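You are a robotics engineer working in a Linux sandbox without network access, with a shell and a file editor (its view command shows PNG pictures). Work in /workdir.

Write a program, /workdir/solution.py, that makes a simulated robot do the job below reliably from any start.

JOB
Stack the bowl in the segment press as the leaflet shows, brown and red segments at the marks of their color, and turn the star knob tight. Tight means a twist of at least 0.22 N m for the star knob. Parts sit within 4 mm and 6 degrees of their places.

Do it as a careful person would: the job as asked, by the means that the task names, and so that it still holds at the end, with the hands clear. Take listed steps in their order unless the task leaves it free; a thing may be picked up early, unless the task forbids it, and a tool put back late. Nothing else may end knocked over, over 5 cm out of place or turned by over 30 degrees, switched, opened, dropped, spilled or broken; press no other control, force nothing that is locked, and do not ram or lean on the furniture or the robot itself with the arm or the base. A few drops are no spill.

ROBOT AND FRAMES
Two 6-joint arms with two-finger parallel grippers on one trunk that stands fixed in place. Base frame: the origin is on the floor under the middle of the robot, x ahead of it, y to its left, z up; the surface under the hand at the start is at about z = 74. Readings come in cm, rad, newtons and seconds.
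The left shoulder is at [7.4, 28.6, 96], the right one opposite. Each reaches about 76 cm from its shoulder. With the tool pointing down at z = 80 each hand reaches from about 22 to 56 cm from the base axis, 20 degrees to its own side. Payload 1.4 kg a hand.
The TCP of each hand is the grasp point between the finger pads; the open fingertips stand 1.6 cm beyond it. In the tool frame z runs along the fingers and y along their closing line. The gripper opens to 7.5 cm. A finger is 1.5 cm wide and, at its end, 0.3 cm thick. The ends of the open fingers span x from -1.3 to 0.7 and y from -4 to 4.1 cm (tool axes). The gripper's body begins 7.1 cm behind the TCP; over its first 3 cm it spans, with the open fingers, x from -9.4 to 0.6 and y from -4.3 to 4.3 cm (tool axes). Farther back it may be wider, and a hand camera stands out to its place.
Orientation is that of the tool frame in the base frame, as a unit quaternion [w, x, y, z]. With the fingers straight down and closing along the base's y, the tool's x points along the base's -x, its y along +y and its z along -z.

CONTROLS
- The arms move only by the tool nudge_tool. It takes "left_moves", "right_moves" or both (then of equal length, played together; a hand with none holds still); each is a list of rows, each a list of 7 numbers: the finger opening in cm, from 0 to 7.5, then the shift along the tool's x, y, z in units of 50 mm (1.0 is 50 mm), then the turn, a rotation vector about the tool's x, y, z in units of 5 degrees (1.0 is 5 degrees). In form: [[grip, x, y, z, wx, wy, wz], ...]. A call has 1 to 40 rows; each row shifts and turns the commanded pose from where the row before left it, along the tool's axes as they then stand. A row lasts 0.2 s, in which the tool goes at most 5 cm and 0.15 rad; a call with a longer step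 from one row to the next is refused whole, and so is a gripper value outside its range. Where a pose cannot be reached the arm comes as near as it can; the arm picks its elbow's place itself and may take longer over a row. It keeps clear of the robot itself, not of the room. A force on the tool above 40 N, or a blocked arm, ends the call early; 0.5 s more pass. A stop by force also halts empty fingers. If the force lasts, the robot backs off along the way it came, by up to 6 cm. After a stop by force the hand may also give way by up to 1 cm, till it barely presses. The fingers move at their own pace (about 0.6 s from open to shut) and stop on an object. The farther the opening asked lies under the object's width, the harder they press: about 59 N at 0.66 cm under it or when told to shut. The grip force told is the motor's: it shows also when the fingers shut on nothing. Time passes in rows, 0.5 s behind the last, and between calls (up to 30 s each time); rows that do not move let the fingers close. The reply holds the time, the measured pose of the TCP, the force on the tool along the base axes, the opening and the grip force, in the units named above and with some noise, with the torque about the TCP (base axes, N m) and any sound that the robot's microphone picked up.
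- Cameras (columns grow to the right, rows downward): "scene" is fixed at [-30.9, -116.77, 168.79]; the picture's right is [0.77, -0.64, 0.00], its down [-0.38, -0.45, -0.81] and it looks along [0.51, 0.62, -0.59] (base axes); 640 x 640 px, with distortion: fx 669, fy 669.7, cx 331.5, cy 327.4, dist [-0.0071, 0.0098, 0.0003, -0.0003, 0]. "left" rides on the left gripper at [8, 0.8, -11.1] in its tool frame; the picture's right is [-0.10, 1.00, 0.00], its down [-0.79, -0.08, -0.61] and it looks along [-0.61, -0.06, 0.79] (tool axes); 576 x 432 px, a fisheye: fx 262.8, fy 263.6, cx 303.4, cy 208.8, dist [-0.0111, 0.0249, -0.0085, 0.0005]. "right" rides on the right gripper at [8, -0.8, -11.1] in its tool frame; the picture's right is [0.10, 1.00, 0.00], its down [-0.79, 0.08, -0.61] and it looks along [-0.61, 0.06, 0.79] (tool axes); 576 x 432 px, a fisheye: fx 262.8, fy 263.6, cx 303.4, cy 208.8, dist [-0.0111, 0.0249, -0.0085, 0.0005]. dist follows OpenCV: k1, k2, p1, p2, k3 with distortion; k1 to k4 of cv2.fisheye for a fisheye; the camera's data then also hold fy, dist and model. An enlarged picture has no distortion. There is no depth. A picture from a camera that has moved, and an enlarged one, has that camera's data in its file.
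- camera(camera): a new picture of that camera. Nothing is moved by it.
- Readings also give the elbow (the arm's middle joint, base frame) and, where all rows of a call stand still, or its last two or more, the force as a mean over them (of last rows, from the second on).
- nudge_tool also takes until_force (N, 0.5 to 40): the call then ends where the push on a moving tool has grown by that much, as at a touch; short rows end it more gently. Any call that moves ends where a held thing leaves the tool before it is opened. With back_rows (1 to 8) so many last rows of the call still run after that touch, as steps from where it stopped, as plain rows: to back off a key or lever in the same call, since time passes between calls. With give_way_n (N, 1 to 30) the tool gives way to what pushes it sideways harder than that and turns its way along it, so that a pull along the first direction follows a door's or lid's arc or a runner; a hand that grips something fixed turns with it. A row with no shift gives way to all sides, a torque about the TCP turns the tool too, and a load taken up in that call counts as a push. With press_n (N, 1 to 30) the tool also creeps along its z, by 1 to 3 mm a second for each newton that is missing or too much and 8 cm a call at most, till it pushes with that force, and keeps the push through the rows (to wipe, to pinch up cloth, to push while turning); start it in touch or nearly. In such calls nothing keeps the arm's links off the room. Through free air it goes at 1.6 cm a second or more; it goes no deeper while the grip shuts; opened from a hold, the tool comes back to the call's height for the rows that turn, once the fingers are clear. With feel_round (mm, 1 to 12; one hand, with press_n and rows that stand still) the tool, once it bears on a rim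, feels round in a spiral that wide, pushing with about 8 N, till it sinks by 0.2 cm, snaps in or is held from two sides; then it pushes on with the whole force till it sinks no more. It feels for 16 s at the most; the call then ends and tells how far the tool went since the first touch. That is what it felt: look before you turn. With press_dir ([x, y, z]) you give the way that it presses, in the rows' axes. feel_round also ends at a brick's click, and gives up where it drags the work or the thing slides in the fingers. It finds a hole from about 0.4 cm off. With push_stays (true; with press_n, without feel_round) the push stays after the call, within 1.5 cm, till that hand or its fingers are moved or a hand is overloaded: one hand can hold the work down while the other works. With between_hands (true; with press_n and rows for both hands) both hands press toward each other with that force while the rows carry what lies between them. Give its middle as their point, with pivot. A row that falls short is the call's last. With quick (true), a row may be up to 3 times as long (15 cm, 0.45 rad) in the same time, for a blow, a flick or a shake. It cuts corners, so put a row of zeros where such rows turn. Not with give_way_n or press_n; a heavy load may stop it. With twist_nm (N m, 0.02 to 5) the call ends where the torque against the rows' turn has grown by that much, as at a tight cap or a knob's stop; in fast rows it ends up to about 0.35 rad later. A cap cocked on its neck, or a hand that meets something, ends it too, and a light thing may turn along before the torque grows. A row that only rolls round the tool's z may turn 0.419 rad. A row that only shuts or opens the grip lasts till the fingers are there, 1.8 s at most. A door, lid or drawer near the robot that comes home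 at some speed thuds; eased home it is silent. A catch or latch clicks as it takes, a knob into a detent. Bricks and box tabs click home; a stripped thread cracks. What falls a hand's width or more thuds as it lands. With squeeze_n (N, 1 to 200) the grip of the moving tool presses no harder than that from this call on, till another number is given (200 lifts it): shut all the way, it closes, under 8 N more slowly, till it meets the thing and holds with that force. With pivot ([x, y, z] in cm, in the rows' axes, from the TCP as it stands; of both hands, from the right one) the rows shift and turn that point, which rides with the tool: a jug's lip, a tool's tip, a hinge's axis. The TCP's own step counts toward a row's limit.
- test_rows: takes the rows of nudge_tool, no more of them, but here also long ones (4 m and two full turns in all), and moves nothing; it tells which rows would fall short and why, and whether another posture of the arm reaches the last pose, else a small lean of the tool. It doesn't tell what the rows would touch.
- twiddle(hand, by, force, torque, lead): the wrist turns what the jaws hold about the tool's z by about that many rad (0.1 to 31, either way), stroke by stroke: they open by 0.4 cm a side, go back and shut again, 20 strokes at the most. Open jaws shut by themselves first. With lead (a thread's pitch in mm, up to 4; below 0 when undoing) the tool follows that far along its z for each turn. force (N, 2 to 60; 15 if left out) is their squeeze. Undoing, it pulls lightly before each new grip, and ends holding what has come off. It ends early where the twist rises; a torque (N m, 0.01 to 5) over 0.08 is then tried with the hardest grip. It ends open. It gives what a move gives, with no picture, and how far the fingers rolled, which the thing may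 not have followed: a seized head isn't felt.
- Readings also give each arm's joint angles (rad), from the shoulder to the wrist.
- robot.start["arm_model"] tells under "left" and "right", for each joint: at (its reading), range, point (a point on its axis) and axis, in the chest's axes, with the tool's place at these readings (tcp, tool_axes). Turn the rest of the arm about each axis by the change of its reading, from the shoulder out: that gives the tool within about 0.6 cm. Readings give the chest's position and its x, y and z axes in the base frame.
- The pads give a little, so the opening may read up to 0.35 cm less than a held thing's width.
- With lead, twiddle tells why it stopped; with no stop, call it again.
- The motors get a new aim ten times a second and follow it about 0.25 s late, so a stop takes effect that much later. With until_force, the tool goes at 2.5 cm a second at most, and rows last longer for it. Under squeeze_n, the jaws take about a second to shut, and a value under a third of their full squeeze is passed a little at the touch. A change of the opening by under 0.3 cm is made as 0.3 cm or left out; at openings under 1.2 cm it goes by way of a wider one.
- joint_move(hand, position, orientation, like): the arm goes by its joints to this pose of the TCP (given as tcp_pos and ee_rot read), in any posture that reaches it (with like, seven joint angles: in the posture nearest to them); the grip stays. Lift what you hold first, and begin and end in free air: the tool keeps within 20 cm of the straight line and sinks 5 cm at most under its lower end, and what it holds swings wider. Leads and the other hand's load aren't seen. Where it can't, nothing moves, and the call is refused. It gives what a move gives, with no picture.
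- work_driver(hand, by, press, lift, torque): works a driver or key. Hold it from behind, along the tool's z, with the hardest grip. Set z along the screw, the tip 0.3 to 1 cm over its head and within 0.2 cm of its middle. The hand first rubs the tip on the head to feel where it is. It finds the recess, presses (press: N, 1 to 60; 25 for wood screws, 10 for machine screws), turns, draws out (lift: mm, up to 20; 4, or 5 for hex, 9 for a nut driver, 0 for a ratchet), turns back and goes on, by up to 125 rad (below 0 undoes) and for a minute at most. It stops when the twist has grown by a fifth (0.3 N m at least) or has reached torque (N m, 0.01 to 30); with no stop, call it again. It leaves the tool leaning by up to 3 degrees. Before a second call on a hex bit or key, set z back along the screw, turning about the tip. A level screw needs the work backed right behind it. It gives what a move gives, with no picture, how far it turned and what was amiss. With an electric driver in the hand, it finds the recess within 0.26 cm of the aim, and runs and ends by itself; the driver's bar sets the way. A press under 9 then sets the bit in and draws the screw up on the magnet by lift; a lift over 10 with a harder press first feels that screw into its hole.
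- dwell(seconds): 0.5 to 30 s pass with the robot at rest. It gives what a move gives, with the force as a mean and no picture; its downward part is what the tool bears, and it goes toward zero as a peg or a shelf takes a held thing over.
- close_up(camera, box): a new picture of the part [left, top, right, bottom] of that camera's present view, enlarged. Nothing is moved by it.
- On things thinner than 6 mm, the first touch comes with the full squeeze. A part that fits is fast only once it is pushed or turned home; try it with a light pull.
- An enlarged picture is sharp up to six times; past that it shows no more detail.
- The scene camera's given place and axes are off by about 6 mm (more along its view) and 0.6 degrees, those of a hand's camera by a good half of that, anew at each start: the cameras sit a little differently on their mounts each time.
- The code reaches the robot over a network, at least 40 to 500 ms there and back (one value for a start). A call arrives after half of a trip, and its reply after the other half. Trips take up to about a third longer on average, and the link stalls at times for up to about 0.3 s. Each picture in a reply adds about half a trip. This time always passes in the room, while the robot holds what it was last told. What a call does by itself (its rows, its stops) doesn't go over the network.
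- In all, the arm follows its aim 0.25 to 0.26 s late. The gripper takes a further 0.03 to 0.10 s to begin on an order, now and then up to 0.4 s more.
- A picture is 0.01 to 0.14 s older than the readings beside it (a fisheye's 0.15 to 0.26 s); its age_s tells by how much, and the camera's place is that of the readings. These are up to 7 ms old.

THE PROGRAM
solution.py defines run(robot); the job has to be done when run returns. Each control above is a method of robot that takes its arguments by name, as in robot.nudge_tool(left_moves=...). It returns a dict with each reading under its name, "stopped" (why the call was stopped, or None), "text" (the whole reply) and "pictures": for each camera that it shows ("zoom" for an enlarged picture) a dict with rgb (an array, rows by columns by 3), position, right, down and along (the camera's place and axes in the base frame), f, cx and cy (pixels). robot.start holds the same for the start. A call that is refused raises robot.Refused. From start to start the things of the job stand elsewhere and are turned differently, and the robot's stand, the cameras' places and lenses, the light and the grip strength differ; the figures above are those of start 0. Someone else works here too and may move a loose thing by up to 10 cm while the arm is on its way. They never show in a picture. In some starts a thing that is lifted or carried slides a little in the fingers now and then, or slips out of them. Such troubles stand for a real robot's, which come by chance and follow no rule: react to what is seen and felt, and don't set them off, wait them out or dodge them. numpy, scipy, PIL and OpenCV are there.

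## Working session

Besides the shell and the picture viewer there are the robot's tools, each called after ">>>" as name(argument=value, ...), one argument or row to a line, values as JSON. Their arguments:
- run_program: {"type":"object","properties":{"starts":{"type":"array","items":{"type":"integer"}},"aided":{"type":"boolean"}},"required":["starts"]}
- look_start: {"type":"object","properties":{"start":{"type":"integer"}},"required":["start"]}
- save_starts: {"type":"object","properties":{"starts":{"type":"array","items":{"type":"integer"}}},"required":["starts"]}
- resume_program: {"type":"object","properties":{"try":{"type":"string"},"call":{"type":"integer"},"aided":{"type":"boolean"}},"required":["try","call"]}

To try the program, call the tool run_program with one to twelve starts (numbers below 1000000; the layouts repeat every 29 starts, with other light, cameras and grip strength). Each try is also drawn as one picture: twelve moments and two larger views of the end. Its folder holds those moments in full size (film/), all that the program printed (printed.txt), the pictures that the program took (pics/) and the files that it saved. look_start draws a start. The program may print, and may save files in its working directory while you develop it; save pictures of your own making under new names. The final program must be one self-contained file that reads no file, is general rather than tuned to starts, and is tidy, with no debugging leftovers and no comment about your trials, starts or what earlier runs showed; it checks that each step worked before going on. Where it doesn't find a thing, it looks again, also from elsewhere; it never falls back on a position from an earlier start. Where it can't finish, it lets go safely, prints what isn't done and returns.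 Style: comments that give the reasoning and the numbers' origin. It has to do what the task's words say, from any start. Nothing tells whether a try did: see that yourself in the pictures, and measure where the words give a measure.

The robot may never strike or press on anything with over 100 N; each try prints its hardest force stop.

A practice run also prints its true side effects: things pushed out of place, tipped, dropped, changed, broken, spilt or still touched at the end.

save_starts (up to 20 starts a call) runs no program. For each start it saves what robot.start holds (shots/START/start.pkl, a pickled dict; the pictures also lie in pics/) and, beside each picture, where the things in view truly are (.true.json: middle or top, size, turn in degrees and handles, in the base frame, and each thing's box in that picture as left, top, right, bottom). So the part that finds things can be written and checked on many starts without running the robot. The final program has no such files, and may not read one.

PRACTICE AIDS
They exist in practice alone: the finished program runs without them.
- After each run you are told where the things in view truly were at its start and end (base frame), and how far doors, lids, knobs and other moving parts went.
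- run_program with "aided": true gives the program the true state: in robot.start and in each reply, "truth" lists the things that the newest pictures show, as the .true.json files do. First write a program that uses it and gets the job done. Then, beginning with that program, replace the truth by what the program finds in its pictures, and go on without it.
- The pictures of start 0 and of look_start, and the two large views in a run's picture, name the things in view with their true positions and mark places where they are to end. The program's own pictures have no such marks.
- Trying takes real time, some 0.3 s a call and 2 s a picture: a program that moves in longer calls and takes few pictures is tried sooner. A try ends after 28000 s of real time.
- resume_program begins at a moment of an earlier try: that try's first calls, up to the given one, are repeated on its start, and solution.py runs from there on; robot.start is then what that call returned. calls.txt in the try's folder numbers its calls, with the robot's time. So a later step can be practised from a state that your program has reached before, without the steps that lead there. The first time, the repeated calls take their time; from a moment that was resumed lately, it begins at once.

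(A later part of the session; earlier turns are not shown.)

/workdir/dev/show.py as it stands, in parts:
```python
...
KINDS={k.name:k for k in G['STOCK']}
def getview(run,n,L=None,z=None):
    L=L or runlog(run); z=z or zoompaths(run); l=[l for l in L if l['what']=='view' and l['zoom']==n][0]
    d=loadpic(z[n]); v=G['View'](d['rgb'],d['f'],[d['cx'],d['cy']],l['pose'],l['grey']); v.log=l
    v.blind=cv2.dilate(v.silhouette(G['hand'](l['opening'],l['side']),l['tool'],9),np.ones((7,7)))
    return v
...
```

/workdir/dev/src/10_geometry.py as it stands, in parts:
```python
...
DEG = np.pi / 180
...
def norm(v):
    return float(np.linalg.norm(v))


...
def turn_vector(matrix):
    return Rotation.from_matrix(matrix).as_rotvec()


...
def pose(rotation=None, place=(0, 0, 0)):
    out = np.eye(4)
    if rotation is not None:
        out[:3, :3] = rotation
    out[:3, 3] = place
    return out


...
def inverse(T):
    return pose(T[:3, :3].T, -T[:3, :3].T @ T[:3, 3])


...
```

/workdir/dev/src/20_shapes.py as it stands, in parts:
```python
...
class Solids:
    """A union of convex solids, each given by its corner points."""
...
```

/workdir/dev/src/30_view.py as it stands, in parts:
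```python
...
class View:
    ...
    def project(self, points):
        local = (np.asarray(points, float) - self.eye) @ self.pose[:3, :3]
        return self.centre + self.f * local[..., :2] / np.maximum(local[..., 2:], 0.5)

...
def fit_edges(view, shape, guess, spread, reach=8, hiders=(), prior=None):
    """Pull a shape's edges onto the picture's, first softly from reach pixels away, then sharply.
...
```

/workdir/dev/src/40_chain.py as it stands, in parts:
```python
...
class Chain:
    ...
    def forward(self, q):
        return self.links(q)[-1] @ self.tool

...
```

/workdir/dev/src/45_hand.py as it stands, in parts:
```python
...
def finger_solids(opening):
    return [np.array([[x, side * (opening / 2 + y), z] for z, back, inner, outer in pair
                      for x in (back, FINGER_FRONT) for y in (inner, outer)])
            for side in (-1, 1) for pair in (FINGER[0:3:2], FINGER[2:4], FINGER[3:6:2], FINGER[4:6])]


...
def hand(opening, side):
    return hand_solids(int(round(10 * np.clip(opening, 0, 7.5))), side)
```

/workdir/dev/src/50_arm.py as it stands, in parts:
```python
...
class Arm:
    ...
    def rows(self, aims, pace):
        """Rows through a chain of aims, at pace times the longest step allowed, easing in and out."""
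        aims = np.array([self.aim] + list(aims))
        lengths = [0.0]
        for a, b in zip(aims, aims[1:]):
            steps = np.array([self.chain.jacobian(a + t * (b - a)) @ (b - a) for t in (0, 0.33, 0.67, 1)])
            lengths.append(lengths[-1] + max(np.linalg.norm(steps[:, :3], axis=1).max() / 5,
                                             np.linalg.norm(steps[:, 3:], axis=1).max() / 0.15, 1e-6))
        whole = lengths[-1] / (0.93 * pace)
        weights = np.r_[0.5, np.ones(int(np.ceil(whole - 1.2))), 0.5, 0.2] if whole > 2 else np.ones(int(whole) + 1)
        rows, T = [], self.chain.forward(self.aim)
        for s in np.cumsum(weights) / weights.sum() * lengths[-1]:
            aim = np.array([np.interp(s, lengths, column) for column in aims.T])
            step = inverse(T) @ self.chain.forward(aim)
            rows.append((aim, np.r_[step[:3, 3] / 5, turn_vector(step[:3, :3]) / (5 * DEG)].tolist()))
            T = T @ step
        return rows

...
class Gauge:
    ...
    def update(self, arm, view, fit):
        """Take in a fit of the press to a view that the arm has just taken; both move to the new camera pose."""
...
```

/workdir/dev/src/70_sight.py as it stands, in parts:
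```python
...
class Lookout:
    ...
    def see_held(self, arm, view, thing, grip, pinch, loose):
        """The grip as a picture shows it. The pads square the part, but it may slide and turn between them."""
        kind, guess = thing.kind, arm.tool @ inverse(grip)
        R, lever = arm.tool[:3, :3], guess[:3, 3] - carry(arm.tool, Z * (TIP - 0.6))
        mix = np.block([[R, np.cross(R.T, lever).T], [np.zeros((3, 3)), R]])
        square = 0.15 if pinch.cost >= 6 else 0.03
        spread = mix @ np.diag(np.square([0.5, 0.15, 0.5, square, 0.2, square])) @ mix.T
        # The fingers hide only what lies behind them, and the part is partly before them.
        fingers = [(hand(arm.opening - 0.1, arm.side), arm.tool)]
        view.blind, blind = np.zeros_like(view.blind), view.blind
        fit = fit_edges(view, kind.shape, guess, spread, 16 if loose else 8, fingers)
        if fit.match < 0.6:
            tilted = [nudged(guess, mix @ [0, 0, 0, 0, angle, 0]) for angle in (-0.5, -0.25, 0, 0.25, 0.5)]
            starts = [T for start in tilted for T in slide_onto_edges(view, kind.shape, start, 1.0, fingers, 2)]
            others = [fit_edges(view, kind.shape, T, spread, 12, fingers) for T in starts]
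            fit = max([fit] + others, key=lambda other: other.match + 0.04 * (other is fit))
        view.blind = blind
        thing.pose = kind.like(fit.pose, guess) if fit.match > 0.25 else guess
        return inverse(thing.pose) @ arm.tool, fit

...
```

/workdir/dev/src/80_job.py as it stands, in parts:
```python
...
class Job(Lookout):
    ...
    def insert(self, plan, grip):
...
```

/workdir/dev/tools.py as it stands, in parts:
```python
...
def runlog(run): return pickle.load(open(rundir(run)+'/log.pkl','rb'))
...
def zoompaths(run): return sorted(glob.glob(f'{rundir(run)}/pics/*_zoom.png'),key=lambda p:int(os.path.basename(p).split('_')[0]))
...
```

View /tmp/a.png

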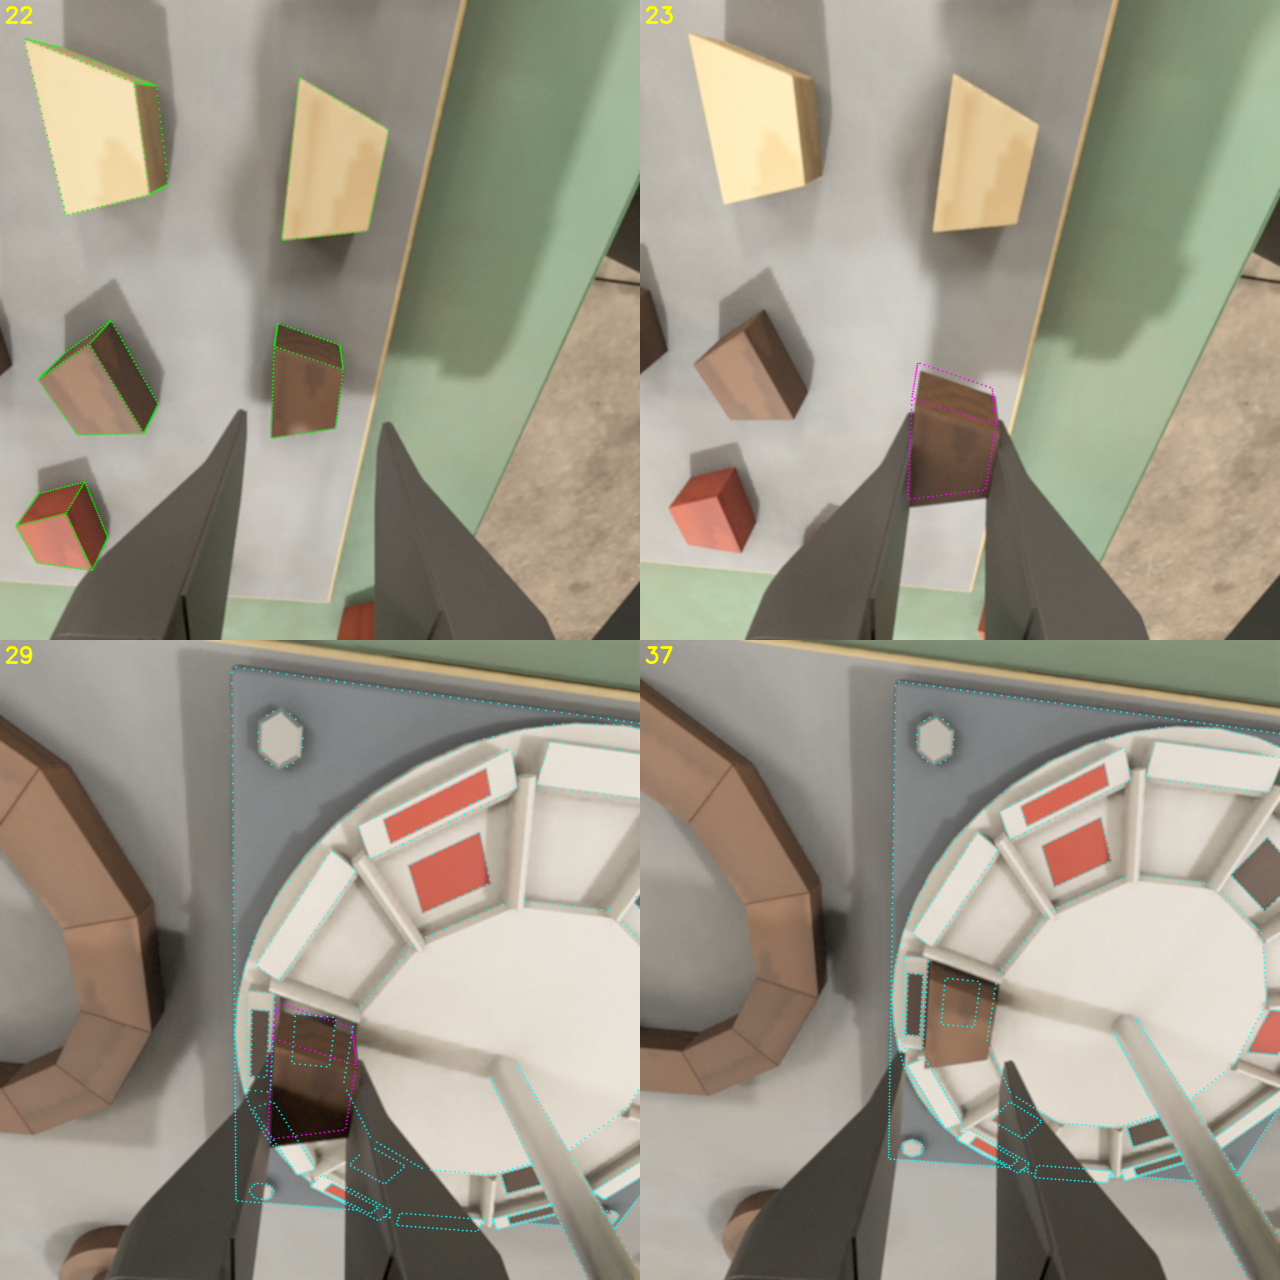

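```bash
cd /workdir/dev; python3 - <<'E'
import re
p='src/50_arm.py'; s=open(p).read()
s=s.replace("""            step = inverse(T) @ self.chain.forward(aim)
            rows.append((aim, np.r_[step[:3, 3] / 5, turn_vector(step[:3, :3]) / (5 * DEG)].tolist()))
            T = T @ step
""","""            step = inverse(T) @ self.chain.forward(aim)
            rows.append((aim, np.r_[step[:3, 3] / 5, turn_vector(step[:3, :3]) / (5 * DEG)].tolist()))
            T = self.chain.forward(aim)
""")
open(p,'w').write(s)
p='src/70_sight.py'; s=open(p).read()
s=s.replace("fingers = [(hand(arm.opening - 0.1, arm.side), arm.tool)]","fingers = [(Solids(finger_solids(arm.opening + 0.1)), arm.tool)]")
open(p,'w').write(s)
E
cat > /tmp/l2.py <<'E'
import sys; sys.path.insert(0,'/workdir/dev')
from show import *
globals().update(G)
np.set_printoptions(precision=2)
for run in ('11_0','11_1'):
  L=runlog(run); z=zoompaths(run)
  V={l['zoom']:l for l in L if l['what']=='view'}
  for f in L:
    if f['what']=='fit' and f['tag']=='rest' and f['score']>.8 and 'segm' in f['kind']:
        T=V[f['zoom']]['pose']@f['pose']
        if T[2,3]<78 and abs(T[2,2])>.9:
            v=getview(run,f['zoom'],L,z); k=KINDS[f['kind']]
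            g=fit_edges(v,k.shape,T,[2,2,2,.02,.02,.3],4)
            print(run,f['zoom'],V[f['zoom']]['side'][0],f['kind'][:6],g.pose[:3,3],'d %.1f'%norm(g.pose[:3,3]-v.eye),'px',v.project(T[:3,3]).round(),'%.2f'%g.match)
E
python3 /tmp/l2.py | head -70; grep -h size ../shots/0/pics/000_scene.true.json | head -3; python3 -c "
import json;d=json.load(open('/workdir/shots/0/pics/000_scene.true.json'));[print(t) for t in d['things'][:3]]"
```

```text
11_0 22 r walnut [30.47  8.86 76.99] d 18.2 px [275. 345.] 0.95
11_0 22 r maple  [36.69  1.92 76.97] d 17.0 px [ 98. 122.] 0.93
11_0 22 r maple  [30.45  1.93 77.14] d 16.0 px [299. 152.] 0.98
11_0 22 r walnut [38.21  9.86 76.92] d 19.9 px [ 88. 347.] 0.91
11_0 22 r padauk [41.07 17.73 76.88] d 25.6 px [ 56. 474.] 0.92
11_0 38 r walnut [38.45  9.87 77.08] d 18.5 px [285. 310.] 0.96
11_0 38 r maple  [37.    1.95 77.04] d 16.0 px [452. 142.] 0.95
11_0 38 r walnut [43.31  8.77 77.14] d 17.1 px [180. 235.] 0.93
11_0 48 r maple  [36.6  -5.32 76.78] d 28.8 px [289. 502.] 0.88
11_0 108 l walnut [42.53  8.27 76.54] d 20.2 px [277. 358.] 0.96
11_0 108 l maple  [42.35  1.41 76.46] d 23.3 px [283. 479.] 0.95
11_0 108 l maple  [29.8   1.65 76.52] d 27.0 px [ 55. 485.] 0.92
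11_0 142 r maple  [36.45 -5.53 76.68] d 29.2 px [290. 500.] 0.86
11_0 144 l padauk [35.48 19.45 76.3 ] d 18.7 px [255. 282.] 0.99
11_0 145 l padauk [35.49 19.26 76.27] d 18.2 px [278. 284.] 0.99
11_0 145 l padauk [41.28 16.48 76.09] d 23.4 px [274. 364.] 0.85
11_0 241 l padauk [40.92 16.48 76.25] d 17.9 px [282. 279.] 0.98
11_1 22 r walnut [29.34 10.09 76.86] d 17.9 px [288. 339.] 0.96
11_1 22 r maple  [36.49  3.21 76.82] d 20.3 px [ 43. 320.] 0.93
11_1 22 r walnut [43.76  9.08 76.73] d 26.4 px [ 75. 468.] 0.95
11_1 47 r walnut [35.07 10.41 76.95] d 17.7 px [295. 348.] 0.95
11_1 47 r maple  [36.04  3.22 76.92] d 14.7 px [254. 144.] 0.93
11_1 47 r walnut [43.3   9.05 76.81] d 19.1 px [ 85. 322.] 0.95
11_1 47 r padauk [37.15 23.6  76.88] d 27.8 px [267. 517.] 0.93
11_1 87 r walnut [43.38  8.95 77.19] d 16.7 px [266. 311.] 0.94
11_1 87 r maple  [42.15  1.97 77.11] d 12.5 px [346. 118.] 0.94
11_1 87 r padauk [29.05 16.46 77.04] d 27.4 px [501. 425.] 0.87
11_1 121 r maple  [36.85 -5.08 76.87] d 26.9 px [307. 539.] 0.89
11_1 122 r maple  [36.95 -5.12 76.72] d 28.8 px [292. 530.] 0.88
11_1 147 l padauk [36.79 23.02 76.28] d 18.4 px [261. 282.] 0.98
{"time_s": 0.0, "things": [{"name": "segment press", "centre": [38.7, -20.0, 83.3], "size": [19.0, 19.0, 15.7], "yaw": -90.0, "tilt": 0, "foot_top_z": [75.5, 91.2], "box": [239, 293, 357, 393]}, {"name": "maple segment", "centre": [31.5, -5.0, 76.6], "size": [3.7, 2.4, 2.2], "yaw": -95.0, "tilt": 0, "foot_top_z": [75.5, 77.7], "box": [227, 322, 243, 339]}, {"name": "walnut segment", "centre": [31.5, 8.6, 76.6], "size": [3.7, 2.4, 2.2], "yaw": -88.0, "tilt": 0, "foot_top_z": [75.5, 77.7], "box": [203, 297, 212, 312]}, {"name": "maple segment", "centre": [31.5, 1.8, 76.6], "size": [3.7, 2.4, 2.2], "yaw": -92.0, "tilt": 0, "foot_top_z":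 [75.5, 77.7], "box": [211, 309, 227, 326]}, {"name": "padauk segment", "centre": [26.0, 25.8, 75.5], "size": [3.7, 2.4, 2.2], "yaw": -153.0, "tilt": 90, "foot_top_z": [73.4, 77.5], "box": [145, 282, 158, 297]}, {"name": "maple segment", "centre": [37.7, -5.0, 76.6], "size": [3.7, 2.4, 2.2], "yaw": -89.0, "tilt": 0, "foot_top_z": [75.5, 77.7], "box": [249, 312, 265, 329]}, {"name": "walnut segment", "centre": [39.1, 9.6, 76.6], "size": [3.7, 2.4, 2.2], "yaw": 113.0, "tilt": 0, "foot_top_z": [75.5, 77.7], "box": [219, 287, 235, 301]}, {"name": "maple segment", "centre": [37.7, 1.8, 76.6], "size": [3.7, 2.4, 2.2], "yaw": -86.0, "tilt": 0, "foot_top_z": [75.5, 77.7], "box": [233, 300, 249, 316]}, {"name": "padauk segment", "centre": [36.2, 19.8, 76.6], "size": [3.7, 2.4, 2.2], "yaw": -17.0, "tilt": 0, "foot_top_z": [75.5, 77.7]}, {"name": "maple segment", "centre": [43.9, -5.0, 76.6], "size": [3.7, 2.4, 2.2], "yaw": -94.0, "tilt": 0, "foot_top_z": [75.5, 77.7], "box": [271, 303, 286, 319]}, {"name": "walnut segment", "centre": [43.9, 8.6, 76.6], "size": [3.7, 2.4, 2.2], "yaw": -87.0, "tilt": 0, "foot_top_z": [75.5, 77.7], "box": [239, 280, 255, 295]}, {"name": "maple segment", "centre": [43.9, 1.8, 76.6], "size": [3.7, 2.4, 2.2], "yaw": -91.0, "tilt": 0, "foot_top_z": [75.5, 77.7], "box": [255, 292, 270, 307]}, {"name": "padauk segment", "centre": [41.8, 17.2, 76.6], "size": [3.7, 2.4, 2.2], "yaw": 99.0, "tilt": 0, "foot_top_z": [75.5, 77.7], "box": [212, 271, 228, 285]}, {"name": "centering spider", "centre": [53.4, 2.5, 79.0], "size": [7.9, 9.2, 7.1], "yaw": 40.0, "tilt": 0, "foot_top_z": [75.5, 82.6], "box": [270, 264, 306, 299]}, {"name": "large walnut ring", "centre": [37.3, -40.0, 76.4], "size": [15.2, 15.2, 1.9], "yaw": -90.0, "tilt": 0, "foot_top_z": [75.5, 77.4], "box":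 [313, 371, 391, 429]}, {"name": "middle maple ring", "centre": [45.4, -59.5, 76.4], "size": [13.0, 13.0, 1.9], "yaw": -35.0, "tilt": 0, "foot_top_z": [75.5, 77.4], "box": [415, 406, 486, 463]}]}
{'name': 'segment press', 'centre': [38.7, -20.0, 83.3], 'size': [19.0, 19.0, 15.7], 'yaw': -90.0, 'tilt': 0, 'foot_top_z': [75.5, 91.2], 'box': [239, 293, 357, 393]}
{'name': 'maple segment', 'centre': [31.5, -5.0, 76.6], 'size': [3.7, 2.4, 2.2], 'yaw': -95.0, 'tilt': 0, 'foot_top_z': [75.5, 77.7], 'box': [227, 322, 243, 339]}
{'name': 'walnut segment', 'centre': [31.5, 8.6, 76.6], 'size': [3.7, 2.4, 2.2], 'yaw': -88.0, 'tilt': 0, 'foot_top_z': [75.5, 77.7], 'box': [203, 297, 212, 312]}
```

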